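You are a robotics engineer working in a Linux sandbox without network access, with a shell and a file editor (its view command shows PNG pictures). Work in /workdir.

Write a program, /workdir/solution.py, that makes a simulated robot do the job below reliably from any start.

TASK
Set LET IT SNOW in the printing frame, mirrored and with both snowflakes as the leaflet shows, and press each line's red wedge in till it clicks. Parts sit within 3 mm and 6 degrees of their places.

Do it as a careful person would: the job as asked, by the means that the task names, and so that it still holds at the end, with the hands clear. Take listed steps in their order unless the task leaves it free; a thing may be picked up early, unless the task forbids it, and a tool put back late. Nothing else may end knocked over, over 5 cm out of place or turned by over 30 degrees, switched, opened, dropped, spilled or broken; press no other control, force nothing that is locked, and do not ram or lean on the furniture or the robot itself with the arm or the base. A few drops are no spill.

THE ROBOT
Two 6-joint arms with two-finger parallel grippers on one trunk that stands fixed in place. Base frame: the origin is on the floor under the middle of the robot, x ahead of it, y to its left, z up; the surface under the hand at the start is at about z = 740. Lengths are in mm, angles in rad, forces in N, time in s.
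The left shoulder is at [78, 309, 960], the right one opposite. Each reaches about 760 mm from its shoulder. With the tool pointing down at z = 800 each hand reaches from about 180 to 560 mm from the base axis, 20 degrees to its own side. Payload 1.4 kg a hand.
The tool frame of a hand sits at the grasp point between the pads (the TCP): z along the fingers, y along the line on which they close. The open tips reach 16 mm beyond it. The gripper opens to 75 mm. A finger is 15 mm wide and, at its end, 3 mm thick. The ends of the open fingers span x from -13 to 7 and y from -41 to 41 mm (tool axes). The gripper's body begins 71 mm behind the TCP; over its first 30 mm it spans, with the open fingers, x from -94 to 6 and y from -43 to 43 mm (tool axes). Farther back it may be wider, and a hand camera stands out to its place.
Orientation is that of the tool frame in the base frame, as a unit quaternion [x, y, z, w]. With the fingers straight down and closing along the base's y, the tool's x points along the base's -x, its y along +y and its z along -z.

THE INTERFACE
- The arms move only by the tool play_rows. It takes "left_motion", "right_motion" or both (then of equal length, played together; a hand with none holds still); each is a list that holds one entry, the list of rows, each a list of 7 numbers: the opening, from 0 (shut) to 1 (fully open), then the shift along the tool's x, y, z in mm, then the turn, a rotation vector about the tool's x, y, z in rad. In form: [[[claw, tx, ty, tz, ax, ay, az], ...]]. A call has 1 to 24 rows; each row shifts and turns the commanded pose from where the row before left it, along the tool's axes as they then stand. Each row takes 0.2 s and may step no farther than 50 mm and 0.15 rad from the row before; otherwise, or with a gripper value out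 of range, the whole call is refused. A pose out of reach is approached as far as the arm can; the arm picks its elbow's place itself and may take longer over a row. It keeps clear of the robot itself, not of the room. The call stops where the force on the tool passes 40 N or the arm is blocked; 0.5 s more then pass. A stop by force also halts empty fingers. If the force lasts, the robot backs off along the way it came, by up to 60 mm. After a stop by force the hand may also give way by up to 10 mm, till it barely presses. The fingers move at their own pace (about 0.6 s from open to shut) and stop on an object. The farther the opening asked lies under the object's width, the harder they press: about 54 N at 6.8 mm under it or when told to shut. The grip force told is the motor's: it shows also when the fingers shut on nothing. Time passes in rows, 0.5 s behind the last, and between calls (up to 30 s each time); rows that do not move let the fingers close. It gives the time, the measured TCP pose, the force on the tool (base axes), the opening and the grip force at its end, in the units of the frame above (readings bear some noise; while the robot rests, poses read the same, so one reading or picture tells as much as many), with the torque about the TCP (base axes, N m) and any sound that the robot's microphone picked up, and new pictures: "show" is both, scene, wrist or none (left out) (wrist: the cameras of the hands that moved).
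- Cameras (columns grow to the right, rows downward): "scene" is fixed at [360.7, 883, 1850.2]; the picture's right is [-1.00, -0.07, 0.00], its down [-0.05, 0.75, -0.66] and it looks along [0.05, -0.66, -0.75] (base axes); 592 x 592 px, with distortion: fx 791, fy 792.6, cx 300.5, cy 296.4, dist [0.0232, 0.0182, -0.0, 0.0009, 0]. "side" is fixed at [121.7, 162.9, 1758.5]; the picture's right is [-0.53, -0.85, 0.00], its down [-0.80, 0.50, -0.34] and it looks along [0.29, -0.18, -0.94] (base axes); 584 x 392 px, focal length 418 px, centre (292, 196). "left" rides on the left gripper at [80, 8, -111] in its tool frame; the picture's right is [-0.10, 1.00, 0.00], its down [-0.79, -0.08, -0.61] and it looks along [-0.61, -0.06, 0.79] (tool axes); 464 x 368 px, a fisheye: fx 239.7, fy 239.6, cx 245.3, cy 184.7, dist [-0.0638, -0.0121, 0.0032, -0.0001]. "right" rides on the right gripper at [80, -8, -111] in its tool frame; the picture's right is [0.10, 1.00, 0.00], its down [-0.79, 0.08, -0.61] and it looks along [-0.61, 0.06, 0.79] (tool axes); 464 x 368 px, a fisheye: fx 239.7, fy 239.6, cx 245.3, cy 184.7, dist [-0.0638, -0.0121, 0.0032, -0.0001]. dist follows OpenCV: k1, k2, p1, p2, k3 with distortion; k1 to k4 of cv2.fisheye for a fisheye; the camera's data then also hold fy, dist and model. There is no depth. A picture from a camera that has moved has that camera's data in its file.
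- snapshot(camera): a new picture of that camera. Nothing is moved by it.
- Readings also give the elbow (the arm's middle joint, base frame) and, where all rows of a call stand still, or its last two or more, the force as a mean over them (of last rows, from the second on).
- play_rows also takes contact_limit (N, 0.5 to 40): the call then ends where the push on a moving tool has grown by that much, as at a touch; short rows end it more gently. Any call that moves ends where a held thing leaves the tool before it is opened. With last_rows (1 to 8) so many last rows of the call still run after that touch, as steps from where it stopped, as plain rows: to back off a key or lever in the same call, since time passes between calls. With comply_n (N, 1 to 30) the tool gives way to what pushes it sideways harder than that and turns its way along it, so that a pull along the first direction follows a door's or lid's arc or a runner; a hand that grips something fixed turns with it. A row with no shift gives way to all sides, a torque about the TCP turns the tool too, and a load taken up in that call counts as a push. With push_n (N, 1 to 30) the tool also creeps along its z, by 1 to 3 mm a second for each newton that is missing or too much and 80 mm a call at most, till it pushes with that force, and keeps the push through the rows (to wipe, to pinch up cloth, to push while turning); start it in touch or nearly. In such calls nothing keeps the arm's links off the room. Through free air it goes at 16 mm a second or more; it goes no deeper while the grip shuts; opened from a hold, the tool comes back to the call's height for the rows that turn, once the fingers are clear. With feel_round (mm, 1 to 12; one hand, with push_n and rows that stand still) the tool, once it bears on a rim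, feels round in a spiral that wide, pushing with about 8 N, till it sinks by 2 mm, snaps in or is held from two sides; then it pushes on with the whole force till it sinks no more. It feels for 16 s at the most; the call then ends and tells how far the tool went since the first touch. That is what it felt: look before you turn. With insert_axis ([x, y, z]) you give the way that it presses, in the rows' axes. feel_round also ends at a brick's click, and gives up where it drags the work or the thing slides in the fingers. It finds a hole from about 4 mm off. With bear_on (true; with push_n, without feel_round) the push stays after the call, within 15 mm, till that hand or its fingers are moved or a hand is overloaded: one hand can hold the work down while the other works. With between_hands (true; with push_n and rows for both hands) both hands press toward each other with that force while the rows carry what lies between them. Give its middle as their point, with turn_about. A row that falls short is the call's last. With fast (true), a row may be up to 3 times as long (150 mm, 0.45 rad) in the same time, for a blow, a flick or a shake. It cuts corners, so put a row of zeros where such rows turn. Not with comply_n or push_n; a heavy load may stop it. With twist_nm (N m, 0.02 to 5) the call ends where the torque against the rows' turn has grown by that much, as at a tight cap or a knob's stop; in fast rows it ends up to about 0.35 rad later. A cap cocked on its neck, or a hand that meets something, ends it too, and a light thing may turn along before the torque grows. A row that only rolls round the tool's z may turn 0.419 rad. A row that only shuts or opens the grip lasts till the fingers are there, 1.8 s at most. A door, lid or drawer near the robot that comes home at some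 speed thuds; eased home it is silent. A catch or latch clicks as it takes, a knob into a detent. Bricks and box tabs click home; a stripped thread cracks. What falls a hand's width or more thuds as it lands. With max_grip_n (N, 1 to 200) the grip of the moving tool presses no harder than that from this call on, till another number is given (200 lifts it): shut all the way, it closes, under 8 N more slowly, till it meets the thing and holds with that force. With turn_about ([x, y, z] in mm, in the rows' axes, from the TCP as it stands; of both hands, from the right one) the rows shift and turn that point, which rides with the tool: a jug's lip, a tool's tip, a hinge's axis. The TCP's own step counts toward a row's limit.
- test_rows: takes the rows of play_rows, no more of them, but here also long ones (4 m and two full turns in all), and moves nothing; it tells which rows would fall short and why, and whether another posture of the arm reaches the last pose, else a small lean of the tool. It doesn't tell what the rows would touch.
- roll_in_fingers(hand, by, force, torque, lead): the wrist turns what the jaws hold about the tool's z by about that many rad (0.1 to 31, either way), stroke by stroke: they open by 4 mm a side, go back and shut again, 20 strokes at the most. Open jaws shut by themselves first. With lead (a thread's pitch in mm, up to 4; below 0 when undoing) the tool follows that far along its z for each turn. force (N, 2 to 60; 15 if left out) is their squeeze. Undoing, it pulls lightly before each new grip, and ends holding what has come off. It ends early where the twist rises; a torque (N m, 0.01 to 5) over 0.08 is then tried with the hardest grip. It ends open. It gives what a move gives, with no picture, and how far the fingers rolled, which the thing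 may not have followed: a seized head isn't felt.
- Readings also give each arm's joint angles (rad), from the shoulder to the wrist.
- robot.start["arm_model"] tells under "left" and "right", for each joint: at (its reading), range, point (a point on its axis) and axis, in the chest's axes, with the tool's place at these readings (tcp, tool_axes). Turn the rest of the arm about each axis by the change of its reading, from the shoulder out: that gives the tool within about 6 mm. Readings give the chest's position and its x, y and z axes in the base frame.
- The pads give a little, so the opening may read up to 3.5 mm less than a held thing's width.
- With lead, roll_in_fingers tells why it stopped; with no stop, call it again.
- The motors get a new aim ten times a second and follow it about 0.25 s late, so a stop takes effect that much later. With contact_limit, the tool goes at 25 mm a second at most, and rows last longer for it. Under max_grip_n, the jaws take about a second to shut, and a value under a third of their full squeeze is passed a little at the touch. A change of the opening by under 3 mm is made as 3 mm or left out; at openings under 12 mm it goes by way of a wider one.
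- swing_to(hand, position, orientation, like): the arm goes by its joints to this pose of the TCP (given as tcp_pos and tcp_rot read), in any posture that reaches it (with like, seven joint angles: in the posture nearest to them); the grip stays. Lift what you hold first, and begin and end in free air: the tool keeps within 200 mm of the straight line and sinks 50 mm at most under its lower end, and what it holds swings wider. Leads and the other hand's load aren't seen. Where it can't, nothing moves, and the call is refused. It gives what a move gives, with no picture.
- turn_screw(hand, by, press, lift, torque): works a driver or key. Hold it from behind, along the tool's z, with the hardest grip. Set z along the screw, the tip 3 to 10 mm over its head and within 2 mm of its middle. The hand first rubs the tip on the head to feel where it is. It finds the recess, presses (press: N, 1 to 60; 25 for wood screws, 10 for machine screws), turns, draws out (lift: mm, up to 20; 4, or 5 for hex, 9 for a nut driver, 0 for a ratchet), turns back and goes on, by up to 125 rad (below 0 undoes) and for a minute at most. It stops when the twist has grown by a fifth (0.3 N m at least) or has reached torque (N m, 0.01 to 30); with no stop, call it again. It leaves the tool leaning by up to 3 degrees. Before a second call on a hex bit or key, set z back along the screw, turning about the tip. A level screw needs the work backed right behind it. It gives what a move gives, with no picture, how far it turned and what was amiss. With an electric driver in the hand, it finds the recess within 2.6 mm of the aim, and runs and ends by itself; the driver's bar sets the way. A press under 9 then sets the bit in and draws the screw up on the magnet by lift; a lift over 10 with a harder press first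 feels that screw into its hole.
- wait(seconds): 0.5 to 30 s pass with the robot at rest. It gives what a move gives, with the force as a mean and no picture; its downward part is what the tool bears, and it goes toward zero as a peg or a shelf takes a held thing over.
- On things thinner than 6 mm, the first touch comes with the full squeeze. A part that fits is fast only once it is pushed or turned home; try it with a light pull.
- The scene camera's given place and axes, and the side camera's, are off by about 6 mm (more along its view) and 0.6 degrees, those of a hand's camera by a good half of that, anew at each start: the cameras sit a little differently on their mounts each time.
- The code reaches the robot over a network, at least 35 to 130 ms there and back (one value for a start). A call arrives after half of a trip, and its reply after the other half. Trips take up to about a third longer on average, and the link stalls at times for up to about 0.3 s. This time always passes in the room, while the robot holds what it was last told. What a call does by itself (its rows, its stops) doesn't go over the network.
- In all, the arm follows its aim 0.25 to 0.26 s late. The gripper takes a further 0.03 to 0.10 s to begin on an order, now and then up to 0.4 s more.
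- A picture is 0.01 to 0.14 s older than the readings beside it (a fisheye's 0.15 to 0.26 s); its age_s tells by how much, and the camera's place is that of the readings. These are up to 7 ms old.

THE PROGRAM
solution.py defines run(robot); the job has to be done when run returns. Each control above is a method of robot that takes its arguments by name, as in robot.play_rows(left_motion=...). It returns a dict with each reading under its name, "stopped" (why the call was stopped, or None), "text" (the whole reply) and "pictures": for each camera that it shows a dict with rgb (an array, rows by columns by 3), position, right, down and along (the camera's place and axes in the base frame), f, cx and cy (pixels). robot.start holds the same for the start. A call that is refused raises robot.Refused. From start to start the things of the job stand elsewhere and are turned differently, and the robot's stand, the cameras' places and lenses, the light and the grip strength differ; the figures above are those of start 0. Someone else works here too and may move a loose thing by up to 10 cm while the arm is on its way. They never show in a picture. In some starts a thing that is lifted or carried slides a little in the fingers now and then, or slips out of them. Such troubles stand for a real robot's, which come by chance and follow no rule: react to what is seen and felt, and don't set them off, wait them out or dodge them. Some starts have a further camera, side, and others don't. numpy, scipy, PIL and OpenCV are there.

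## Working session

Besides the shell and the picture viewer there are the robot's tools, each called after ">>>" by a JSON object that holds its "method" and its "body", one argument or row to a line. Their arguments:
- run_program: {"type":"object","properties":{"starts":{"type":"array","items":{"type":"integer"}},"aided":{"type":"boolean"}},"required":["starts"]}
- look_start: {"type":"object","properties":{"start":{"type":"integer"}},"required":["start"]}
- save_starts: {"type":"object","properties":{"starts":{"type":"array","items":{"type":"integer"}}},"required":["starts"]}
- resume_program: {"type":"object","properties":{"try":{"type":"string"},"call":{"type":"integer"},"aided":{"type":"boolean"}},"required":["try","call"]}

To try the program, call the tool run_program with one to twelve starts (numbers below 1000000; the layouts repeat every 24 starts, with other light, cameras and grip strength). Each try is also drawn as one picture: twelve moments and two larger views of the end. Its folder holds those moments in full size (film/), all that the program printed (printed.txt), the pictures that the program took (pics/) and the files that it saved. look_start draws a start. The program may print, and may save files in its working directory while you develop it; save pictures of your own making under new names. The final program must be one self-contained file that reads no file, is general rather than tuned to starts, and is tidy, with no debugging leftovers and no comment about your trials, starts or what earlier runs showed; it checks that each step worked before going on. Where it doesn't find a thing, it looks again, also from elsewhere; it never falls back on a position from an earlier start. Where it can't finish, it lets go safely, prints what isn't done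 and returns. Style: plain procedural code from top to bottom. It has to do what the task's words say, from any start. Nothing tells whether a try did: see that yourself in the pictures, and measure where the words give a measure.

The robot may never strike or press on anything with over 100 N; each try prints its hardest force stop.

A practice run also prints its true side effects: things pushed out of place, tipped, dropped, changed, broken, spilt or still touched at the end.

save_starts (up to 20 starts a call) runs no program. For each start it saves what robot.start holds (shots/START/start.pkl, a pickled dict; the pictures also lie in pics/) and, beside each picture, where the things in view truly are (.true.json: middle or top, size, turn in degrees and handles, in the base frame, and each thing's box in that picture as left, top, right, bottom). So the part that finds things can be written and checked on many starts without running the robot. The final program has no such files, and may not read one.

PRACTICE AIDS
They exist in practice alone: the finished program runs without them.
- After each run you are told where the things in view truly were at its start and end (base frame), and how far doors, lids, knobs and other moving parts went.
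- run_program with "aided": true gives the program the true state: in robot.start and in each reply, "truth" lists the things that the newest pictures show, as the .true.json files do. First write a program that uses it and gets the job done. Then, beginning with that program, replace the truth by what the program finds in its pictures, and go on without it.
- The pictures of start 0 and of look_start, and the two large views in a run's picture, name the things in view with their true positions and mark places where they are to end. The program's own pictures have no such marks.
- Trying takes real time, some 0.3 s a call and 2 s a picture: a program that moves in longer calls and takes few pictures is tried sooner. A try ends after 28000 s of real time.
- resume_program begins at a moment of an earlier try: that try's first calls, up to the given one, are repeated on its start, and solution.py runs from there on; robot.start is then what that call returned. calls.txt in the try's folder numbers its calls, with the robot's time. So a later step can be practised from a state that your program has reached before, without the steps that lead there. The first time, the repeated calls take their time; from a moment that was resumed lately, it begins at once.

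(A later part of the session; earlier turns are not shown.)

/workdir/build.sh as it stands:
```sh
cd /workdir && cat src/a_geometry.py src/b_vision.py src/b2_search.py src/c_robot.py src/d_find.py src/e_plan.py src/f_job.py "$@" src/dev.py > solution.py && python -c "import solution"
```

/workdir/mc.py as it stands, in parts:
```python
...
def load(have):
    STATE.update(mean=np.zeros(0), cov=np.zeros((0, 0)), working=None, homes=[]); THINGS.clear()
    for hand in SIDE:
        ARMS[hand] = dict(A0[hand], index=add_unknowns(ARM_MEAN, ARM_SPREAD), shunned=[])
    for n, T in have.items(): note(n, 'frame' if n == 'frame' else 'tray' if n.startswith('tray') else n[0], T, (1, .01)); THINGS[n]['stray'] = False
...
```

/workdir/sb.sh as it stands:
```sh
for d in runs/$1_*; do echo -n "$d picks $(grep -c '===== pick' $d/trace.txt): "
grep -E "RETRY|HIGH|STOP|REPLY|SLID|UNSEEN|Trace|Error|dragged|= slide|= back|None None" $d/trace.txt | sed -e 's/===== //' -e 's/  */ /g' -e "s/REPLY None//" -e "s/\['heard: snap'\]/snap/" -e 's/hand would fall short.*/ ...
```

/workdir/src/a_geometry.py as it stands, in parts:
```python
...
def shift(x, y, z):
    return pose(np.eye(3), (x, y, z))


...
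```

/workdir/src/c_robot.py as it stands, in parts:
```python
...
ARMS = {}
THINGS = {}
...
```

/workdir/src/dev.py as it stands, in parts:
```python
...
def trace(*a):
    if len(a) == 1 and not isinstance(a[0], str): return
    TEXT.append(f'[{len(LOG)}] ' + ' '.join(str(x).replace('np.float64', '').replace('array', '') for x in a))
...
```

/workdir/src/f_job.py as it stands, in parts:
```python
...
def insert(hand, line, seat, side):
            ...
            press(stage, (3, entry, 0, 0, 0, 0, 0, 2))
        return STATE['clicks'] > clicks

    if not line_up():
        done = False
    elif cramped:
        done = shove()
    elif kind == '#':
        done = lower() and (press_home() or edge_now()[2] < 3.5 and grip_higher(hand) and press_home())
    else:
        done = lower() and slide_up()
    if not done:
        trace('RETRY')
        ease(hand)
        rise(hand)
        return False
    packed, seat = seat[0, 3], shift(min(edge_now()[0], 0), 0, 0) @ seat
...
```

```bash
cd /workdir && python - <<'E'
import pickle
for d,ns in (('027_start111',(506,507,508,509)),('027_start136',(540,541,542)),('028_start111',(507,))):
    s,L,c=pickle.load(open(f'runs/{d}/log.pkl','rb'))
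    for n in ns:
        r=L[n-1][2]
        print(d,n,L[n-1][0],[l[:150] for l in r['text'].split('\n') if not l.startswith(('chest','left_j','right_j','left_el','right_el','head')) and 'rot' not in l])
E
awk -F'[][]' '$2>=534' runs/029_start111/trace.txt | grep -v ^HAVE | cut -c1-200
```

```text
027_start111 506 play_rows ['clock: 967.4', 'left_tcp_pos: [512.0, -35.5, 772.3]', 'left_force: [-0.6, 0.5, 18.0]', 'left_moment: [-0.09, 0.15, 0.0]', 'left_width: 22.9', 'left_gripper_force: 38.5', 'right_tcp_pos: [304.2, -384.6, 905.2]', 'right_force: [-0.8, -0.3, -0.1]', 'right_moment: [0.01, 0.01, -0.03]', 'right_width: 41.9', 'right_gripper_force: 0.0', "left joints allow a turn about the tool's z of: [1.047, -3.142]"]
027_start111 507 play_rows ['clock: 969.2', 'left_tcp_pos: [513.7, -37.8, 775.6]', 'left_force: [0.1, 0.6, 4.9]', 'left_moment: [0.0, -0.07, 0.02]', 'left_width: 22.9', 'left_gripper_force: 38.0', 'right_tcp_pos: [304.2, -384.6, 905.3]', 'right_force: [-0.9, -0.7, 1.1]', 'right_moment: [-0.01, -0.05, -0.01]', 'right_width: 41.9', 'right_gripper_force: 0.0', "left joints allow a turn about the tool's z of: [1.047, -0.698]", 'stops so far: 1', 'stopped in row 6 (left hand): the arm was blocked; the commanded pose is now the measured one']
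027_start111 508 play_rows ['clock: 971.3', 'left_tcp_pos: [510.3, -35.6, 802.1]', 'left_force: [3.4, -2.8, 0.0]', 'left_moment: [-0.04, 0.01, 0.01]', 'left_width: 22.9', 'left_gripper_force: 38.4', 'right_tcp_pos: [304.2, -384.7, 905.3]', 'right_force: [0.0, 0.5, -0.9]', 'right_moment: [-0.04, -0.01, -0.01]', 'right_width: 41.9', 'right_gripper_force: 0.1', "left joints allow a turn about the tool's z of: [1.047, -0.349]", 'stops so far: 1']
027_start111 509 swing_to ['clock: 972.1', 'left_tcp_pos: [510.3, -35.9, 801.8]', 'left_force: [0.6, -1.1, 0.6]', 'left_moment: [0.01, 0.05, -0.03]', 'left_width: 22.9', 'left_gripper_force: 37.9', 'right_tcp_pos: [304.2, -384.7, 905.3]', 'right_force: [0.1, 0.3, -0.2]', 'right_moment: [0.0, 0.01, 0.01]', 'right_width: 41.9', 'right_gripper_force: 0.1', 'stops so far: 1']
027_start136 540 play_rows ['clock: 920.6', 'left_tcp_pos: [309.3, 390.7, 900.7]', 'left_force: [-0.7, 0.7, -0.5]', 'left_moment: [0.01, 0.0, -0.03]', 'left_width: 45.0', 'left_gripper_force: 0.0', 'right_tcp_pos: [624.6, -31.7, 774.8]', 'right_force: [0.5, 0.8, 9.5]', 'right_moment: [-0.03, 0.04, 0.02]', 'right_width: 22.8', 'right_gripper_force: 39.9', "right joints allow a turn about the tool's z of: [1.571, -2.618]"]
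027_start136 541 play_rows ['clock: 922.9', 'left_tcp_pos: [309.3, 390.7, 900.6]', 'left_force: [-0.3, -0.3, -0.8]', 'left_moment: [0.0, -0.03, 0.02]', 'left_width: 45.0', 'left_gripper_force: 0.0', 'right_tcp_pos: [628.1, -31.4, 775.9]', 'right_force: [-2.4, -0.9, 3.3]', 'right_moment: [-0.04, 0.07, 0.03]', 'right_width: 22.8', 'right_gripper_force: 40.3', "right joints allow a turn about the tool's z of: [1.571, -2.443]", 'heard: snap', 'stops so far: 1', 'stopped in row 6 (right hand): the arm was blocked; the commanded pose is now the measured one']
027_start136 542 play_rows ['clock: 923.8', 'left_tcp_pos: [309.3, 390.7, 900.6]', 'left_force: [-0.4, -0.8, -0.4]', 'left_moment: [-0.02, -0.02, -0.01]', 'left_width: 45.0', 'left_gripper_force: 0.0', 'right_tcp_pos: [628.8, -31.8, 776.8]', 'right_force: [5.0, 2.3, 3.1]', 'right_moment: [-0.13, 0.06, -0.05]', 'right_width: 22.8', 'right_gripper_force: 40.4', "right joints allow a turn about the tool's z of: [1.571, -2.443]", 'stops so far: 1']
028_start111 507 play_rows ['clock: 999.2', 'left_tcp_pos: [515.0, -39.3, 776.6]', 'left_force: [1.1, -1.2, 1.5]', 'left_moment: [-0.01, -0.03, -0.04]', 'left_width: 22.9', 'left_gripper_force: 38.4', 'right_tcp_pos: [304.1, -384.3, 904.9]', 'right_force: [-0.6, 0.8, -0.6]', 'right_moment: [0.01, 0.01, 0.0]', 'right_width: 41.9', 'right_gripper_force: 0.1', "left joints allow a turn about the tool's z of: [1.047, -0.698]", 'heard: snap']
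[534] find frame [(0.88)] ((1.3), ([-0.09,  1.45, -0.27,  0.1 ,  0.06, -0.03]))
[534] plate frame ((0.88), (0.6), ([-0.11,  1.45, -0.26,  0.18, -0.  , -0.02]))
[534] part *4 (0.64, 0.05, (5.5), ([ 0.52, -0.38,  0.51,  1.66, -0.32, -0.16]))
[534] part N6 (0.72, 0.03, (2.8), ([-0.2 , -0.09,  0.36,  0.83, -1.09,  0.19]))
[534] part W7 None
[534] part W7 None
[534] part O12 (0.56, 0.02, (3.9), ([ 0.27, -0.36,  0.44, -1.25, -0.44,  0.26]))
[534] part *13 (0.78, 0.06, (13.8), ([-10.06,  -0.11,   0.38,   0.89,   0.73,  -0.49]))
[534] part *13 (0.45, 0.25, (1.8), ([ 1.53, -0.27,  0.19,  0.39, -0.38, -0.73]))
[534] part S16 (0.72, 0.05, (6.5), ([-0.21, -0.17,  0.55, -1.17, -1.57,  0.73]))
[534] --- deliver 6.8 1
[537] insert # over -1.5 entry -14.7 tilt 34 [-0.6   1.01  0.97  0.71 -0.41 -0.93]
[537] held unseen #2
[537] find frame [(0.94)] ((1.6), ([ 0.54, -0.67,  1.21,  0.04,  0.01,  0.26]))
[537] plate frame ((0.94), (0.7), ([ 0.52, -0.67,  1.25, -0.06,  0.05,  0.2 ]))
[539] plate frame ((0.93), (0.2), ([-0.02, -0.04,  0.18,  0.04,  0.02,  0.05]))
[541] held #2 0.06 -0.2
[541] plate frame ((0.94), (0.4), ([-0.39,  0.13,  0.1 ,  0.04,  0.03, -0.04]))
[541] edge [-13.95   3.95  14.75] [ 7.79 -0.13  0.1 ] F [-1.07 -1.23 -0.4 ]
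[542] edge [ 3.71  5.16 12.99] [ 8.2  -1.23  0.13] F [ 2.09  0.46 -0.1 ]
[542] SHOVED [ 3.71 -4.86 12.99]
[542] RETRY
[547] find frame [(0.87)] ((0.9), ([ 0.39,  1.04, -0.35,  0.13,  0.06, -0.01]))
[547] plate frame ((0.87), (0.4), ([ 0.37,  1.04, -0.36,  0.18, -0.01,  0.01]))
[547] part *4 (0.66, 0.06, (3.2), ([ 0.01, -0.26,  0.36,  1.31, -0.44, -0.32]))
[547] part N6 (0.72, 0.05, (1.1), ([-0.52,  0.05,  0.31,  0.56, -0.1 ,  0.37]))
[547] part W7 None
[547] part W7 None
[547] part O12 (0.52, 0.03, (5.0), ([ 0.6 , -0.4 ,  0.42, -1.45,  0.37,  0.77]))
[547] part *13 (0.72, 0.08, (1.7), ([-3.32, -0.15,  0.18, -0.06,  0.31, -0.17]))
[547] part *13 (0.72, 0.09, (1.6), ([-3.28, -0.14,  0.18,  0.06,  0.24, -0.04]))
[547] part S16 (0.69, 0.06, (7.3), ([ 0.15, -0.21,  0.54, -1.12, -1.67,  1.06]))
[547] --- deliver 7.8 0
[550] held #2 0.03 0.0
[552] put [-2.6  3.1  2.3] [-1.16  1.18  3.3   0.15  0.32  0.09]
[553] put [-2.5  2.6  4.7] [-1.45  1.49  2.92  0.14  0.38  0.12]
[554] put [-1.3  0.3  4.9] [-1.66  1.45  2.57  0.07  0.43  0.16]
[558] part #2 (0.86, 0.01, (2.2), ([ 0.62,  1.02,  3.85, -1.37,  0.74, -0.67]))
[558] part #2 (0.7, 0.05, (3.8), ([ 2.13,  0.43, -1.68, -0.58, -2.96, -2.75]))
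[558] ===== pick # #2 right 2.8
[563] ident [ 442.87 -172.41  744.47] [('#', 0.02, 0.86, 134, (1.0)), ('#', 0.02, 0.85, 134, (1.0))]
[563] part #2 (0.87, 0.02, (1.0), ([-1.26,  0.85,  1.77, -1.38, -0.36, -0.02]))
[565] part #2 (0.84, 0.02, (1.5), ([-1.13,  0.34,  0.83, -1.48,  0.37,  0.45]))
[565] pick off [ -1.95  -1.08 -22.33  -0.27   0.14   0.33]
[567] part #2 (0.8, 0.03, (1.2), ([ 1.14, -0.15, -0.2 , -0.88,  1.22, -0.09]))
[567] pick off [ 0.25 -1.14 -0.38 -0.03  0.09 -0.2 ]
[568] width 22.9 [ 0.26  0.   -0.38  0.    0.09  0.  ]
[569] --- deliver 1.5 1
[573] insert # over -2.5 entry -2.6 tilt 19 [0.5  0.88 1.15 0.81 0.21 1.04]
[573] held #2 0.09 -0.5
[573] find frame [(0.91)] ((1.6), ([-0.42, -0.68,  0.3 ,  0.02, -0.2 ,  0.07]))
[573] plate frame ((0.91), (0.5), ([-0.43, -0.72,  0.2 , -0.05, -0.09,  0.01]))
[575] plate frame ((0.86), (0.7), ([ 0.23, -0.11, -0.14,  0.04, -0.15,  0.01]))
[579] held #2 0.1 -0.4
[579] plate frame ((0.83), (3.1), ([ 1.06,  0.07, -0.29,  0.03, -0.23,  0.08]))
[579] edge [-2.69  5.18 17.16] [ 8.34 -0.08  0.07] F [0.28 0.81 0.2 ]
[580] edge [-3.99  2.64  9.07] [7.64 0.41 0.07] F [ 0.73 -1.08  2.9 ]
[582] plate frame ((0.81), (5.1), ([ 1.4 , -0.  , -1.79,  0.03, -0.27,  0.11]))
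[582] edge [-4.11  0.15  3.33] [-0.24  0.39 -0.21] F [ 2.46 -2.23  2.3 ]
[583] REPLY None ['heard: snap']
[583] edge [-4.53  0.36  0.86] [-0.08  0.49 -0.13] F [ 0.46 -2.09 10.6 ]
[584] edge [-3.46  0.58  2.35] [-0.05  0.25 -0.09] F [-0.69 -0.22 -0.4 ]
```

```bash
cd /workdir && sed -i "s/edge_now()\[2\] < 3.5 and grip_higher/edge_now()[2] < 5 and grip_higher/" src/f_job.py && cat > src/x_deep.py <<'E'
_pick0 = pick
def pick(hand, name, G):
    if THINGS[name]['kind'] != '#':
        return _pick0(hand, name, G)
    ok = _pick0(hand, name, shift(0, 0, -2.5) @ G)
    if ok: ARMS[hand]['grip'] = ARMS[hand]['grip'] @ shift(0, 0, -2.5)
    return ok
E
bash build.sh src/x_deep.py && sed -i 's/RETRY|HIGH/RETRY|REGRIP|SHOVED|HIGH/' sb.sh
```

```text
(no output)
```

>>> {"method": "run_program", "body": {
  "starts": [160,161,162,163,164,165]
}}

```text
start 160: the program ran to its end; ended at 1106 s after 597 calls; force stops 0; side effects: none; picture: runs/030_start160/film.png
truly, at the start (base frame, mm): printing frame middle [566.0, -56.0, 748.0], turned -180.0 degrees; letter l block middle [471.0, -223.0, 756.0], turned -88.0 degrees; letter e block middle [449.0, 148.0, 756.0], turned 104.0 degrees; letter t block middle [417.0, -341.0, 756.0], turned -85.0 degrees; blank space block middle [402.0, 77.0, 754.0], turned -72.0 degrees; letter i block middle [495.0, 219.0, 756.0], turned 19.0 degrees; letter t block middle [412.0, -285.0, 756.0], turned -83.0 degrees; snowflake block middle [464.0, 94.0, 756.0], turned -76.0 degrees; letter s block middle [540.0, -273.0, 756.0], turned 92.0 degrees; letter n block middle [433.0, 202.0, 756.0], turned -77.0 degrees; letter o block middle [407.0, -229.0, 756.0], turned -86.0 degrees; letter w block middle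 [510.0, 165.0, 756.0], turned 17.0 degrees; snowflake block middle [476.0, -279.0, 756.0], turned -82.0 degrees; locking wedge middle [545.0, -329.0, 754.0], turned -85.0 degrees; locking wedge middle [387.0, 131.0, 754.0], turned -74.0 degrees; shallow type tray middle [476.0, -279.0, 744.0], turned -85.0 degrees
truly, at the end (base frame, mm): printing frame middle [566.0, -56.0, 748.0], turned -180.0 degrees; letter l block middle [519.0, -80.0, 758.0], turned -180.0 degrees; letter e block middle [536.0, -80.0, 758.0], turned -180.0 degrees; letter t block middle [596.0, -80.0, 758.0], turned -180.0 degrees; blank space block middle [569.0, -80.0, 756.0], turned -180.0 degrees; letter i block middle [581.0, -80.0, 758.0], turned 0.0 degrees; letter t block middle [553.0, -80.0, 758.0], turned -180.0 degrees; snowflake block middle [611.0, -32.0, 758.0], turned 180.0 degrees; letter s block middle [525.0, -33.0, 758.0], turned -180.0 degrees; letter n block middle [544.0, -32.0, 758.0], turned 0.0 degrees; letter o block middle [563.0, -32.0, 758.0], turned -180.0 degrees; letter w block middle [586.0, -32.0, 758.0], turned -180.0 degrees; snowflake block middle [506.0, -33.0, 758.0], turned -180.0 degrees; locking wedge middle [614.0, -80.0, 757.0], turned 1.0 degrees; locking wedge middle [630.0, -32.0, 756.0], turned -180.0 degrees; gate post middle [485.0, 435.0, 772.0], turned -90.0 degrees
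calls 597 cpu 201 {'test_rows': 56, 'play_rows': 747, 'swing_to': 0, 'snapshot': 154}

start 161: the program ran to its end; ended at 782 s after 440 calls; force stops 0; side effects: none; picture: runs/030_start161/film.png
truly, at the start (base frame, mm): printing frame middle [303.0, -25.0, 748.0], turned -172.0 degrees; letter l block middle [429.0, -197.0, 756.0], turned -100.0 degrees; letter e block middle [369.0, 257.0, 756.0], turned 85.0 degrees; letter t block middle [351.0, -299.0, 756.0], turned -97.0 degrees; blank space block middle [302.0, 205.0, 754.0], turned -91.0 degrees; letter i block middle [437.0, 309.0, 756.0], turned 0.0 degrees; letter t block middle [358.0, -244.0, 756.0], turned -95.0 degrees; snowflake block middle [366.0, 201.0, 756.0], turned -95.0 degrees; letter s block middle [485.0, -260.0, 756.0], turned 80.0 degrees; letter n block middle [373.0, 312.0, 756.0], turned -96.0 degrees; letter o block middle [365.0, -188.0, 756.0], turned -99.0 degrees; letter w block middle [433.0, 253.0, 756.0], turned -3.0 degrees; snowflake block middle [421.0, -252.0, 756.0], turned -95.0 degrees; locking wedge middle [478.0, -316.0, 754.0], turned -97.0 degrees; locking wedge middle [305.0, 260.0, 754.0], turned -93.0 degrees; shallow type tray middle [421.0, -252.0, 744.0], turned -97.0 degrees
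truly, at the end (base frame, mm): printing frame middle [303.0, -25.0, 748.0], turned -172.0 degrees; letter l block middle [260.0, -56.0, 758.0], turned -172.0 degrees; letter e block middle [276.0, -53.0, 758.0], turned -172.0 degrees; letter t block middle [336.0, -45.0, 758.0], turned -172.0 degrees; blank space block middle [309.0, -49.0, 756.0], turned 8.0 degrees; letter i block middle [321.0, -47.0, 758.0], turned 8.0 degrees; letter t block middle [293.0, -51.0, 758.0], turned -172.0 degrees; snowflake block middle [343.0, 5.0, 758.0], turned -172.0 degrees; letter s block middle [259.0, -8.0, 758.0], turned -172.0 degrees; letter n block middle [277.0, -5.0, 758.0], turned -172.0 degrees; letter o block middle [297.0, -2.0, 758.0], turned -172.0 degrees; letter w block middle [320.0, 1.0, 758.0], turned -172.0 degrees; snowflake block middle [240.0, -10.0, 758.0], turned -172.0 degrees; locking wedge middle [354.0, -42.0, 756.0], turned -172.0 degrees; locking wedge middle [363.0, 7.0, 756.0], turned -172.0 degrees; gate post middle [385.0, 535.0, 772.0], turned -90.0 degrees
calls 440 cpu 124 {'snapshot': 142, 'test_rows': 35, 'play_rows': 559}

start 162: the program ran to its end; ended at 780 s after 437 calls; force stops 0; side effects: none; picture: runs/030_start162/film.png
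truly, at the start (base frame, mm): printing frame middle [373.0, -8.0, 748.0], turned -22.0 degrees; letter l block middle [314.0, -222.0, 756.0], turned -99.0 degrees; letter e block middle [347.0, 210.0, 756.0], turned 95.0 degrees; letter t block middle [239.0, -328.0, 756.0], turned -95.0 degrees; blank space block middle [289.0, 147.0, 754.0], turned -82.0 degrees; letter i block middle [404.0, 272.0, 756.0], turned 9.0 degrees; letter t block middle [245.0, -272.0, 756.0], turned -93.0 degrees; snowflake block middle [353.0, 154.0, 756.0], turned -85.0 degrees; letter s block middle [372.0, -284.0, 756.0], turned 81.0 degrees; letter n block middle [341.0, 265.0, 756.0], turned -87.0 degrees; letter o block middle [250.0, -216.0, 756.0], turned -97.0 degrees; letter w block middle [410.0, 217.0, 756.0], turned 7.0 degrees; snowflake block middle [309.0, -278.0, 756.0], turned -93.0 degrees; locking wedge middle [367.0, -340.0, 754.0], turned -96.0 degrees; locking wedge middle [283.0, 203.0, 754.0], turned -84.0 degrees; shallow type tray middle [309.0, -278.0, 744.0], turned -96.0 degrees
truly, at the end (base frame, mm): printing frame middle [373.0, -8.0, 748.0], turned -22.0 degrees; letter l block middle [426.0, -2.0, 758.0], turned -22.0 degrees; letter e block middle [411.0, 4.0, 758.0], turned -22.0 degrees; letter t block middle [354.0, 26.0, 758.0], turned -21.0 degrees; blank space block middle [380.0, 16.0, 756.0], turned -22.0 degrees; letter i block middle [368.0, 20.0, 758.0], turned -22.0 degrees; letter t block middle [395.0, 10.0, 758.0], turned -22.0 degrees; snowflake block middle [323.0, -14.0, 758.0], turned -20.0 degrees; letter s block middle [403.0, -45.0, 758.0], turned 158.0 degrees; letter n block middle [385.0, -38.0, 758.0], turned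 158.0 degrees; letter o block middle [367.0, -31.0, 758.0], turned 158.0 degrees; letter w block middle [346.0, -23.0, 758.0], turned -22.0 degrees; snowflake block middle [421.0, -52.0, 758.0], turned 158.0 degrees; locking wedge middle [338.0, 32.0, 756.0], turned -21.0 degrees; locking wedge middle [305.0, -6.0, 756.0], turned -22.0 degrees; gate post middle [385.0, 485.0, 772.0], turned -90.0 degrees
calls 437 cpu 120 {'play_rows': 572, 'test_rows': 37, 'snapshot': 140}

start 163: the program ran to its end; ended at 832 s after 449 calls; force stops 0; side effects: none; picture: runs/030_start163/film.png
truly, at the start (base frame, mm): printing frame middle [396.0, -56.0, 748.0], turned -177.0 degrees; letter l block middle [440.0, -210.0, 756.0], turned -106.0 degrees; letter e block middle [368.0, 158.0, 756.0], turned 86.0 degrees; letter t block middle [352.0, -305.0, 756.0], turned -103.0 degrees; blank space block middle [302.0, 105.0, 754.0], turned -90.0 degrees; letter i block middle [434.0, 212.0, 756.0], turned 1.0 degrees; letter t block middle [365.0, -250.0, 756.0], turned -101.0 degrees; snowflake block middle [366.0, 102.0, 756.0], turned -94.0 degrees; letter s block middle [490.0, -279.0, 756.0], turned 74.0 degrees; letter n block middle [371.0, 214.0, 756.0], turned -95.0 degrees; letter o block middle [378.0, -196.0, 756.0], turned -104.0 degrees; letter w block middle [432.0, 156.0, 756.0], turned -1.0 degrees; snowflake block middle [427.0, -265.0, 756.0], turned -101.0 degrees; locking wedge middle [477.0, -334.0, 754.0], turned -103.0 degrees; locking wedge middle [304.0, 161.0, 754.0], turned -92.0 degrees; shallow type tray middle [427.0, -265.0, 744.0], turned -103.0 degrees
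truly, at the end (base frame, mm): printing frame middle [396.0, -56.0, 748.0], turned -177.0 degrees; letter l block middle [350.0, -83.0, 758.0], turned -177.0 degrees; letter e block middle [366.0, -81.0, 758.0], turned -177.0 degrees; letter t block middle [427.0, -78.0, 758.0], turned -177.0 degrees; blank space block middle [399.0, -80.0, 756.0], turned -177.0 degrees; letter i block middle [412.0, -79.0, 758.0], turned 3.0 degrees; letter t block middle [384.0, -81.0, 758.0], turned -177.0 degrees; snowflake block middle [438.0, -30.0, 758.0], turned -177.0 degrees; letter s block middle [354.0, -34.0, 758.0], turned 3.0 degrees; letter n block middle [372.0, -33.0, 758.0], turned -177.0 degrees; letter o block middle [391.0, -32.0, 758.0], turned -177.0 degrees; letter w block middle [414.0, -31.0, 758.0], turned -177.0 degrees; snowflake block middle [334.0, -35.0, 758.0], turned -177.0 degrees; locking wedge middle [444.0, -78.0, 756.0], turned -177.0 degrees; locking wedge middle [458.0, -29.0, 756.0], turned 3.0 degrees; gate post middle [385.0, 435.0, 772.0], turned -90.0 degrees
calls 449 cpu 112 {'play_rows': 573, 'snapshot': 146, 'test_rows': 29}

start 164: the program ran to its end; ended at 940 s after 552 calls; force stops 0; side effects: none; picture: runs/030_start164/film.png
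truly, at the start (base frame, mm): printing frame middle [472.0, -23.0, 748.0], turned -145.0 degrees; letter l block middle [452.0, -219.0, 756.0], turned -69.0 degrees; letter e block middle [409.0, 234.0, 756.0], turned 119.0 degrees; letter t block middle [439.0, -347.0, 756.0], turned -66.0 degrees; blank space block middle [382.0, 153.0, 754.0], turned -57.0 degrees; letter i block middle [435.0, 315.0, 756.0], turned 34.0 degrees; letter t block middle [416.0, -296.0, 756.0], turned -64.0 degrees; snowflake block middle [437.0, 186.0, 756.0], turned -61.0 degrees; letter s block middle [533.0, -244.0, 756.0], turned 111.0 degrees; letter n block middle [380.0, 282.0, 756.0], turned -62.0 degrees; letter o block middle [393.0, -244.0, 756.0], turned -68.0 degrees; letter w block middle [464.0, 267.0, 756.0], turned 31.0 degrees; snowflake block middle [475.0, -270.0, 756.0], turned -64.0 degrees; locking wedge middle [556.0, -295.0, 754.0], turned -66.0 degrees; locking wedge middle [354.0, 202.0, 754.0], turned -59.0 degrees; gate post middle [435.0, 485.0, 772.0], turned -90.0 degrees
truly, at the end (base frame, mm): printing frame middle [472.0, -23.0, 748.0], turned -145.0 degrees; letter l block middle [447.0, -70.0, 758.0], turned -145.0 degrees; letter e block middle [460.0, -61.0, 758.0], turned -145.0 degrees; letter t block middle [510.0, -26.0, 758.0], turned -145.0 degrees; blank space block middle [488.0, -42.0, 756.0], turned -145.0 degrees; letter i block middle [498.0, -35.0, 758.0], turned 35.0 degrees; letter t block middle [475.0, -51.0, 758.0], turned -145.0 degrees; snowflake block middle [494.0, 21.0, 758.0], turned -145.0 degrees; letter s block middle [425.0, -27.0, 758.0], turned -145.0 degrees; letter n block middle [440.0, -17.0, 758.0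], turned -145.0 degrees; letter o block middle [456.0, -6.0, 758.0], turned 35.0 degrees; letter w block middle [475.0, 8.0, 758.0], turned -145.0 degrees; snowflake block middle [409.0, -38.0, 758.0], turned 35.0 degrees; locking wedge middle [525.0, -16.0, 756.0], turned 35.0 degrees; locking wedge middle [511.0, 33.0, 756.0], turned -145.0 degrees; shallow type tray middle [409.0, 234.0, 744.0], turned -59.0 degrees
calls 552 cpu 123 {'play_rows': 665, 'test_rows': 32, 'snapshot': 148}

start 165: the program ran to its end; ended at 773 s after 426 calls; force stops 0; side effects: none; picture: runs/030_start165/film.png
truly, at the start (base frame, mm): printing frame middle [413.0, -26.0, 748.0], turned -4.0 degrees; letter l block middle [359.0, -222.0, 756.0], turned -63.0 degrees; letter e block middle [343.0, 211.0, 756.0], turned 64.0 degrees; letter t block middle [359.0, -351.0, 756.0], turned -60.0 degrees; blank space block middle [261.0, 186.0, 754.0], turned -112.0 degrees; letter i block middle [424.0, 235.0, 756.0], turned -22.0 degrees; letter t block middle [331.0, -302.0, 756.0], turned -58.0 degrees; snowflake block middle [319.0, 160.0, 756.0], turned -116.0 degrees; letter s block middle [443.0, -239.0, 756.0], turned 117.0 degrees; letter n block middle [366.0, 262.0, 756.0], turned -117.0 degrees; letter o block middle [304.0, -254.0, 756.0], turned -62.0 degrees; letter w block middle [401.0, 184.0, 756.0], turned -24.0 degrees; snowflake block middle [387.0, -271.0, 756.0], turned -58.0 degrees; locking wedge middle [470.0, -288.0, 754.0], turned -60.0 degrees; locking wedge middle [284.0, 237.0, 754.0], turned -115.0 degrees; letter a block middle [377.0, 133.0, 756.0], turned -113.0 degrees
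truly, at the end (base frame, mm): printing frame middle [413.0, -26.0, 748.0], turned -4.0 degrees; letter l block middle [462.0, -5.0, 758.0], turned -4.0 degrees; letter e block middle [446.0, -4.0, 758.0], turned -4.0 degrees; letter t block middle [385.0, 0.0, 758.0], turned -4.0 degrees; blank space block middle [413.0, -2.0, 756.0], turned 176.0 degrees; letter i block middle [400.0, -1.0, 758.0], turned -4.0 degrees; letter t block middle [428.0, -3.0, 758.0], turned -4.0 degrees; snowflake block middle [368.0, -46.0, 758.0], turned 175.0 degrees; letter s block middle [452.0, -53.0, 758.0], turned 176.0 degrees; letter n block middle [434.0, -52.0, 758.0], turned 176.0 degrees; letter o block middle [415.0, -50.0, 758.0], turned -4.0 degrees; letter w block middle [392.0, -48.0, 758.0], turned -4.0 degrees; snowflake block middle [472.0, -54.0, 758.0], turned -4.0 degrees; locking wedge middle [368.0, 2.0, 756.0], turned -5.0 degrees; locking wedge middle [348.0, -45.0, 756.0], turned 176.0 degrees; gate post middle [385.0, 485.0, 772.0], turned -90.0 degrees
calls 426 cpu 124 {'test_rows': 38, 'play_rows': 551, 'snapshot': 136}
```

```bash
cd /workdir && bash sb.sh 030; for d in runs/030_*; do echo == $d; awk '/insert #/{p=1} /=====/{p=0} p' $d/trace.txt | grep -E "insert|edge|REGRIP|REPLY|RETRY|STOP" | cut -c1-130; done | head -150
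```

```text
runs/030_start160 picks 20: [312]  snap;[313]  ['heard: pop'];[494] RETRY pick;[584] REPLY stopped in row 6 (right hand): the arm was blocked (hand on something outside);[588] REGRIP 1.98184732452005 [ 0.13 -1.1 -0.87 -0.01 -0.04 -0.03];[591] REPLY stopped in row 6 (right hand): the arm was blocked; the commanded pose is now ;
runs/030_start161 picks 15: [236]  snap;[435]  snap;
runs/030_start162 picks 14: [246]  snap;[430]  snap;[431] REGRIP 2.2960043782595463 [-0.44 0.22 -0.45 -0.07 -0.18 -0.03];
runs/030_start163 picks 15: [239]  snap;[240] REGRIP 1.9851313604478928 [-0.02 0.56 0.24 0.05 -0.13 0.08];[281] SLID 2.4;[360] SLID 2.8;[432] SLID 1.5;[443]  snap;
runs/030_start164 picks 19: [343] SLID 1.8;[352]  snap;[544] REGRIP 2.217574999653225 [-0.14 -1.87 0.29 -0.09 -1.04 0.07];[546]  snap;
runs/030_start165 picks 14: [240]  snap;[256] SLID 2.3;[420]  snap;
== runs/030_start160
[303] insert # over -1.4 entry -1.5 tilt 33 [ 0.38  1.01  0.97  0.56 -0.08 -0.38]
[307] edge [-2.06  3.11 16.99] [ 7.94  0.14 -0.13] F [2.34 1.96 0.3 ]
[308] edge [ 2.89  2.2  -0.01] [ 7.7  -0.7  -0.08] F [-0.21 -0.3   0.5 ]
[310] edge [ 1.73 -0.13  0.2 ] [ 0.36 -0.59 -0.26] F [0.02 1.1  3.1 ]
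[311] edge [ 2.96  0.81 -1.69] [ 0.41 -0.8   0.  ] F [-1.09  0.32  9.5 ]
[312] REPLY None ['heard: snap']
[312] edge [ 3.92  0.86 -4.12] [ 0.37 -1.   -0.04] F [ 0.41  0.69 12.4 ]
[313] REPLY None ['heard: pop']
[313] edge [0.03 0.22 0.82] [0.41 0.02 0.08] F [-3.22 -0.84  0.4 ]
[567] insert # over -2.0 entry -1.6 tilt 41 [ 0.47  1.09  0.87  0.46 -0.19 -0.44]
[579] edge [-2.77  4.13 13.74] [8.02 0.72 0.11] F [-2.22 -0.96 -0.2 ]
[580] edge [-0.89  3.26  7.03] [7.82 0.03 0.03] F [-3.64 -2.24 -0.3 ]
[582] edge [-1.38 -0.8  -0.01] [ 0.84 -0.26 -0.23] F [-0.39  0.71  2.7 ]
[583] edge [ 0.27  0.08 -2.16] [ 0.66 -0.47 -0.01] F [-1.02 -1.08  9.5 ]
[584] REPLY stopped in row 6 (right hand): the arm was blocked (hand on something outside); the commanded pose is now the measured
[584] edge [-1.59 -0.47  0.29] [ 0.49 -0.25 -0.36] F [ 0.1 -0.1  3.6]
[588] REGRIP 1.98184732452005 [ 0.13 -1.1  -0.87 -0.01 -0.04 -0.03]
[590] edge [ 0.34  1.32 -3.34] [ 0.33 -0.73  0.12] F [-5.45 -2.92  8.8 ]
[591] REPLY stopped in row 6 (right hand): the arm was blocked; the commanded pose is now the measured one ['heard: snap']
[591] edge [-3.5   0.65 -1.64] [ 0.47 -0.02 -0.36] F [-0.99  0.42  3.3 ]
== runs/030_start161
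[227] insert # over -1.8 entry -1.3 tilt 0 [ 0.6   0.65  1.57  0.86  0.12 -0.47]
[231] edge [-1.36  4.4  15.33] [ 7.92 -0.08 -0.09] F [-1.85 -0.26  0.9 ]
[232] edge [-1.22  3.19  5.7 ] [ 7.66  0.11 -0.1 ] F [-0.68  0.19  1.1 ]
[234] edge [-2.85  0.16 -1.19] [ 0.29  0.1  -0.13] F [1.74 1.68 4.2 ]
[235] edge [-2.15  0.77 -2.1 ] [ 0.23  0.07 -0.07] F [-0.06  0.31  8.9 ]
[236] REPLY None ['heard: snap']
[236] edge [-2.26  0.22 -3.73] [ 0.19  0.14 -0.02] F [-2.23 -0.81 10.9 ]
[237] edge [-1.68  0.51 -1.85] [ 0.29  0.01 -0.11] F [-0.6  -0.73 -0.9 ]
[424] insert # over -2.1 entry -1.2 tilt 0 [-0.66  0.71  1.45  0.88 -0.1   0.8 ]
[428] edge [-3.6   2.7  16.11] [8.17 0.24 0.63] F [-0.36 -1.06  1.  ]
[430] edge [-0.24  5.44 16.  ] [ 8.07  0.34 -0.  ] F [-0.08  0.59 -1.1 ]
[431] edge [-0.59  3.61  7.34] [7.76 0.07 0.11] F [-1.1  -1.56  1.3 ]
[433] edge [-1.36  0.16  0.33] [ 0.03  0.05 -0.08] F [-0.79 -0.91  3.1 ]
[434] edge [-1.78  0.26 -0.55] [0.01 0.17 0.02] F [-0.23 -0.54 11.  ]
[435] REPLY None ['heard: snap']
[435] edge [-1.66  0.12 -2.13] [0.06 0.19 0.02] F [-0.69 -0.9  12.8 ]
[436] edge [-1.01  0.8  -0.61] [0.23 0.04 0.  ] F [ 0.05 -0.4  -0.4 ]
== runs/030_start162
[237] insert # over -1.1 entry -1.2 tilt 0 [0.97 0.55 1.72 0.74 0.03 1.76]
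[241] edge [-1.49  4.6  15.82] [ 8.06  0.06 -0.17] F [ 0.33 -0.25  0.5 ]
[242] edge [-3.38  1.19  4.45] [ 7.6   0.52 -0.07] F [ 0.39 -0.61 -0.9 ]
[244] edge [-2.64 -0.09 -0.25] [-0.06  0.77 -0.11] F [-0.68  0.19  2.6 ]
[245] edge [-3.99  0.14 -1.4 ] [ 0.05  1.01 -0.03] F [ 0.02 -1.21 12.  ]
[246] REPLY None ['heard: snap']
[246] edge [-4.77  0.61 -3.02] [ 0.22  1.07 -0.08] F [ 0.43 -1.28 13.  ]
[247] edge [-2.76  0.81 -1.06] [ 0.26  0.59 -0.31] F [-0.01  0.98 -0.4 ]
[416] insert # over 0.6 entry -1.3 tilt 0 [-0.82  0.67  1.54  0.89 -0.13  0.41]
[421] edge [-1.77  5.06 15.24] [7.91 0.17 0.16] F [ 1.21 -0.02  1.  ]
[422] edge [-1.53  4.21  6.35] [ 8.01 -0.12  0.23] F [0.34 0.47 0.4 ]
[424] edge [-1.37  0.42 -0.57] [ 0.09  0.13 -0.21] F [-0.62  0.17  2.5 ]
[425] edge [-1.87  0.66 -1.41] [0.07 0.19 0.06] F [0.27 0.88 9.5 ]
[426] edge [-2.26  0.81 -1.85] [-0.02  0.16 -0.04] F [ 0.56 -1.29 15.9 ]
[427] edge [-2.29  0.24 -3.2 ] [-0.06  0.25  0.02] F [ 0.61 -0.39 17.8 ]
[428] edge [-1.92  0.83 -1.24] [ 0.13  0.19 -0.06] F [-1.58  1.39  0.1 ]
[430] REPLY None ['heard: snap']
[431] REGRIP 2.2960043782595463 [-0.44  0.22 -0.45 -0.07 -0.18 -0.03]
[433] edge [-1.7   1.01 -1.29] [ 0.03  0.39 -0.06] F [-2.26 -0.32  1.3 ]
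== runs/030_start163
[226] insert # over -1.7 entry -1.0 tilt 0 [ 0.44  0.9   1.13  1.07  0.13 -0.39]
[230] edge [-1.29  3.75 14.98] [ 7.96  0.08 -0.01] F [-0.84 -0.65 -0.3 ]
[231] edge [-0.29  3.07  5.84] [ 7.79 -0.15 -0.13] F [-0.58  0.43  1.  ]
[233] edge [-2.72  0.07 -0.85] [ 0.21  0.18 -0.14] F [0.06 1.1  1.6 ]
[234] edge [-1.86  1.35 -1.56] [ 0.26  0.13 -0.09] F [-0.25  0.92  9.  ]
[235] edge [-1.86  0.43 -3.21] [ 0.18  0.12 -0.06] F [ 1.03  0.44 13.2 ]
[236] edge [-1.62  0.83 -3.98] [0.09 0.14 0.04] F [-0.42 -0.28 17.9 ]
[237] edge [-1.71  0.42 -1.48] [ 0.2   0.09 -0.06] F [-0.55 -0.87  0.5 ]
[239] REPLY None ['heard: snap']
[240] REGRIP 1.9851313604478928 [-0.02  0.56  0.24  0.05 -0.13  0.08]
[242] edge [-1.18  0.69 -1.69] [ 0.22 -0.11 -0.05] F [-0.04  1.    1.3 ]
[432] insert # over -0.4 entry -1.0 tilt 19 [-0.67  0.84  1.22  0.75  0.12  0.73]
[438] edge [-1.7   2.59 16.  ] [8.27 0.01 0.15] F [-0.33  0.48 -1.1 ]
[439] edge [1.71 1.5  2.93] [ 7.75 -0.53  0.1 ] F [-0.74 -1.04 -0.2 ]
[441] edge [ 1.46 -0.08 -1.36] [ 0.08 -0.52  0.03] F [-1.29 -0.27  1.9 ]
[442] edge [ 2.78  0.63 -2.69] [ 0.14 -0.69  0.01] F [ 1.12  1.46 10.4 ]
[443] REPLY None ['heard: snap']
[443] edge [ 1.18  0.63 -4.7 ] [ 0.35 -0.47  0.15] F [-0.06  1.   12.1 ]
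[444] edge [-0.14  1.04 -2.51] [ 0.3 -0.1 -0.1] F [ 0.71 -0.16  0.6 ]
== runs/030_start164
[343] insert # over -2.3 entry -1.3 tilt 26 [ 0.61  0.93  1.08  0.66 -0.12  0.08]
[347] edge [-0.42  5.74 16.17] [ 8.04  0.02 -0.05] F [ 0.03 -0.22  0.1 ]
[348] edge [1.37 4.55 4.95] [ 7.81 -0.53  0.12] F [0.01 0.5  2.  ]
[350] edge [ 0.95 -0.13 -1.94] [ 0.24 -0.35  0.21] F [ 4.08 -0.04  5.6 ]
[351] edge [ 2.26  0.49 -3.51] [ 0.38 -0.62  0.14] F [-0.43 -0.43  9.4 ]
[352] REPLY None ['heard: snap']
[352] edge [ 1.94 -0.29 -5.58] [ 0.41 -0.52  0.29] F [ 0.85  0.36 13.5 ]
[353] edge [-1.4   0.84 -2.92] [ 0.2   0.12 -0.2 ] F [-0.56  0.95 -1.1 ]
[528] insert # over 4.8 entry -2.9 tilt -12 [-0.65  0.83  1.31  0.8   0.16 -1.87]
[533] edge [-2.68  5.45 15.96] [ 8.09 -0.05 -0.04] F [-0.24 -1.03 -0.3 ]
[534] edge [-1.77  3.31  6.94] [ 7.55 -0.61  0.06] F [-0.82 -1.08  2.9 ]
[536] edge [-1.63  0.59  2.26] [ 0.14 -1.03  0.11] F [0.8  3.52 2.9 ]
[537] edge [-0.43  0.63  0.21] [ 0.18 -1.21  0.12] F [-0.75 -1.52  9.2 ]
[538] edge [ 0.37  0.23 -1.65] [ 0.24 -1.33  0.55] F [-1.95 -1.4  14.4 ]
[539] edge [ 0.6   0.08 -2.99] [ 0.27 -1.43  0.76] F [ 0.07 -0.44 18.8 ]
[540] edge [-1.42  0.83  1.84] [ 0.3  -0.67  0.41] F [-0.   0.   4.3]
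[544] REGRIP 2.217574999653225 [-0.14 -1.87  0.29 -0.09 -1.04  0.07]
[546] REPLY None ['heard: snap']
[546] edge [-1.07 -0.01 -1.73] [-0.07 -0.18  0.24] F [-0.31  1.13 10.4 ]
[547] edge [-2.31  0.05  0.46] [-0.02  0.15  0.27] F [0.44 2.65 1.2 ]
== runs/030_start165
[231] insert # over -0.6 entry -1.2 tilt 10 [ 0.72  0.59  1.64  0.69 -0.03 -0.82]
[235] edge [-0.37  4.24 15.83] [ 7.95 -0.46 -0.06] F [ 0.27 -0.42 -0.3 ]
[236] edge [-2.17  2.09  8.69] [ 7.28  0.18 -0.12] F [-0.28 -0.98  3.5 ]
[238] edge [-1.87  0.2   2.09] [-0.09  0.23 -0.08] F [-0.51 -0.16  3.4 ]
[239] edge [-2.41  0.22  0.99] [-0.03  0.4  -0.09] F [ 1.55 -0.73 10.1 ]
[240] REPLY None ['heard: snap']
[240] edge [-2.92 -0.   -0.6 ] [-0.04  0.41 -0.06] F [ 1.04 -0.79 13.  ]
[241] edge [-1.98  0.16  1.3 ] [ 0.11  0.28 -0.05] F [-0.53  0.85  0.4 ]
[411] insert # over -0.6 entry -0.7 tilt 10 [-0.83  0.68  1.48  0.76  0.01  0.75]
[415] edge [-0.54  5.72 15.82] [ 8.09  0.03 -0.13] F [0.39 0.13 0.2 ]
[416] edge [-2.39  4.25  6.44] [ 7.83  0.22 -0.08] F [0.69 0.16 1.5 ]
[418] edge [-2.47 -0.07 -0.27] [-0.27  0.39 -0.15] F [ 0.61 -0.15  2.8 ]
[419] edge [-2.74  0.18 -1.16] [-0.18  0.44 -0.13] F [-0.17  0.89 11.7 ]
[420] REPLY None ['heard: snap']
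[420] edge [-2.89 -0.16 -2.67] [-0.17  0.41 -0.12] F [ 0.84 -1.64 12.5 ]
[421] edge [-2.33  0.52 -1.19] [-0.02  0.23  0.17] F [-1.2  1.1  0.9]
```

```bash
cd /workdir && grep -h -o "heard: [a-z ,;]*" runs/*/trace.txt | sort | uniq -c; grep -l "heard: pop" runs/*/trace.txt; ls runs | sed 's/_.*//' | sort | uniq -c | tr '\n' ' '; ls runs/023_start96; awk -F'[][]' '$2>=296 && $2<=320' runs/030_start160/trace.txt | grep -v ^HAVE | cut -c1-170
```

```text
      1 heard: pop
    192 heard: snap
      3 heard: thud
runs/030_start160/trace.txt
      1 003       2 004       2 005       1 006       1 007       1 008       1 009       2 010       1 011       2 012       1 013       1 014       1 015       3 016      12 017      12 018      12 019      12 020      12 021      12 022      12 023       1 024       1 025       1 026      12 027       1 028       1 029       6 030       1 replay calls.txt
film
film.png
pics
printed.txt
solution.py
[298] part #18 (0.79, 0.05, (0.2), ([-0.27,  0.04,  0.33,  0.03,  0.16, -0.14]))
[298] pick off [-0.22  1.32  1.23  0.26 -0.8  -0.29]
[299] width 22.9 [ 0.32 -0.    1.14  0.    0.8   0.  ]
[300] --- deliver 2.7 1
[303] insert # over -1.4 entry -1.5 tilt 33 [ 0.38  1.01  0.97  0.56 -0.08 -0.38]
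[303] held #18 0.03 -3.5
[303] find frame [(0.88)] ((0.7), ([-0.65,  0.21, -0.  , -0.16, -0.03, -0.14]))
[303] plate frame ((0.88), (0.4), ([-0.58,  0.21,  0.02, -0.13,  0.01, -0.15]))
[305] plate frame ((0.87), (0.7), ([-0.64,  0.41,  0.28, -0.13,  0.03, -0.07]))
[307] held #18 0.05 -3.4
[307] plate frame ((0.89), (1.8), ([ 0.55, -0.81, -0.34, -0.08, -0.04,  0.12]))
[307] edge [-2.06  3.11 16.99] [ 7.94  0.14 -0.13] F [2.34 1.96 0.3 ]
[308] edge [ 2.89  2.2  -0.01] [ 7.7  -0.7  -0.08] F [-0.21 -0.3   0.5 ]
[310] plate frame ((0.89), (0.5), ([-0.05,  1.01, -0.8 ,  0.03, -0.08, -0.07]))
[310] edge [ 1.73 -0.13  0.2 ] [ 0.36 -0.59 -0.26] F [0.02 1.1  3.1 ]
[311] edge [ 2.96  0.81 -1.69] [ 0.41 -0.8   0.  ] F [-1.09  0.32  9.5 ]
[312] REPLY None ['heard: snap']
[312] edge [ 3.92  0.86 -4.12] [ 0.37 -1.   -0.04] F [ 0.41  0.69 12.4 ]
[313] REPLY None ['heard: pop']
[313] edge [0.03 0.22 0.82] [0.41 0.02 0.08] F [-3.22 -0.84  0.4 ]
[316] ===== pick * *15 right 1.4
[320] ident [ 475.15 -278.66  743.49] [('*', 0.04, 0.81, 98, (1.0)), ('*', 0.05, 0.81, 98, (1.0)), ('*', 0.17, 0.73, -164, (1.0)), ('*', 0.2, 0.73, -174, (1.0))]
[320] part *15 (0.81, 0.05, (1.1), ([ 0.57, -0.25, -2.15, -0.36,  0.42,  0.18]))
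```

```bash
cd /workdir && python - <<'E'
import glob,re
import numpy as np
rows=[]
for f in sorted(glob.glob('runs/02[0-7]_*/trace.txt')+glob.glob('runs/030_*/trace.txt')):
    L=open(f).read().split('\n')
    for i,l in enumerate(L):
        if 'heard: snap' in l:
            ed=[]
            for k in L[i+1:i+5]:
                e=re.match(r'\[(\d+)\] edge \[(.*?)\] \[(.*?)\] F \[(.*?)\]',k)
                if e: ed.append([np.array(x.split(),float) for x in e.groups()[1:]])
            if len(ed)>=2: rows.append((ed[1][2][2],f[5:17],ed[0][0],ed[1][0],ed[0][2],ed[1][2],ed[1][1]))
rows.sort(key=lambda r:r[0])
for r in rows[:12]: print(*r)
print(len(rows), np.percentile([r[0] for r in rows],[0,10,50,90,100]))
print('rise', np.percentile([r[3][2]-r[2][2] for r in rows],[0,10,50,90,97,100]))
rows.sort(key=lambda r:r[2][2]-r[3][2])
for r in rows[:8]: print(*r)
E
```

```text
-1.7 021_start76/ [-2.84 -0.37 -0.33] [-2.35  0.16  1.12] [ 1.44 -1.64 13.  ] [ 3.08 -2.23 -1.7 ] [0.25 0.49 0.03]
-1.4 022_start95/ [-0.46  0.43 -0.29] [-1.08  0.61  1.85] [-3.29 -2.17 12.1 ] [-4.09 -2.13 -1.4 ] [ 0.27  0.23 -0.03]
-1.2 021_start72/ [-2.71  0.42 -2.93] [-0.39  0.91 -0.76] [ 2.12 -0.38 10.4 ] [ 1.55 -2.62 -1.2 ] [ 0.37 -0.31 -0.25]
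-1.1 021_start76/ [-3.36  0.64 -0.64] [-2.8   1.4   0.85] [-0.04 -0.81 14.4 ] [-0.66 -0.65 -1.1 ] [ 0.13  0.24 -0.18]
-1.1 030_start164 [ 1.94 -0.29 -5.58] [-1.4   0.84 -2.92] [ 0.85  0.36 13.5 ] [-0.56  0.95 -1.1 ] [ 0.2   0.12 -0.2 ]
-0.9 021_start83/ [-3.88 -0.02 -1.06] [-3.33  0.51 -0.45] [-0.32 -0.43 14.  ] [ 0.08  1.43 -0.9 ] [0.2  0.19 0.03]
-0.9 022_start94/ [-1.31  2.08 -4.24] [-1.45  1.39 -0.3 ] [ 0.73  0.33 16.  ] [ 1.69 -0.34 -0.9 ] [ 0.46 -0.43  0.03]
-0.9 030_start161 [-2.26  0.22 -3.73] [-1.68  0.51 -1.85] [-2.23 -0.81 10.9 ] [-0.6  -0.73 -0.9 ] [ 0.29  0.01 -0.11]
-0.8 027_start121 [ 0.73 -0.4  -0.58] [1.74 0.65 1.12] [ 1.16 -0.6  12.4 ] [ 1.22 -0.19 -0.8 ] [ 0.   -0.71  0.17]
-0.7 021_start83/ [-1.71 -0.57 -0.12] [-2.01  0.46  0.7 ] [-1.02 -1.07 15.7 ] [ 0.38  0.62 -0.7 ] [ 0.05  0.16 -0.18]
-0.7 022_start88/ [-1.8   0.28 -1.96] [-3.72  0.07  1.09] [-1.72 -1.78  8.1 ] [ 2.6  -0.23 -0.7 ] [ 0.52  0.6  -0.2 ]
-0.6 020_start61/ [-2.33  0.3  -1.26] [-2.4   0.28  0.42] [-2.04  0.27 11.5 ] [-3.05  0.25 -0.6 ] [-0.1   0.25 -0.01]
106 [-1.7  -0.65  0.7   2.35  3.5 ]
rise [0.35  1.09  1.9   3.175 4.408 5.69 ]
1.0 020_start70/ [-4.68  2.84 -6.08] [-1.64  1.18 -0.39] [-0.36  0.27 16.9 ] [ 2.37 -0.04  1.  ] [ 0.51 -0.05 -0.09]
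0.4 030_start160 [ 3.92  0.86 -4.12] [0.03 0.22 0.82] [ 0.41  0.69 12.4 ] [-3.22 -0.84  0.4 ] [0.41 0.02 0.08]
2.7 022_start92/ [ 1.77 -0.53 -3.42] [-0.9   0.71  1.27] [ 0.06 -0.08 18.  ] [0.85 2.94 2.7 ] [ 0.39 -0.58  0.44]
0.9 020_start64/ [ 1.94  1.11 -3.  ] [-1.52  1.59  1.42] [-2.82 -1.25 12.3 ] [ 1.2  -0.12  0.9 ] [ 0.25 -0.11 -0.12]
1.2 022_start84/ [ 0.58 -1.18 -3.54] [-2.37  0.42  0.8 ] [ 0.28 -0.49 13.8 ] [2.1  1.18 1.2 ] [ 0.65 -0.09 -0.04]
0.4 027_start118 [-2.77  0.56 -5.35] [-1.81  0.45 -1.11] [ 0.28  0.3  15.5 ] [0.19 0.35 0.4 ] [0.23 0.06 0.09]
0.7 022_start94/ [-3.73  1.18 -3.89] [-2.17  0.47  0.23] [-0.17 -1.35 15.2 ] [-0.24  0.44  0.7 ] [ 0.13 -0.    0.24]
-0.9 022_start94/ [-1.31  2.08 -4.24] [-1.45  1.39 -0.3 ] [ 0.73  0.33 16.  ] [ 1.69 -0.34 -0.9 ] [ 0.46 -0.43  0.03]
```

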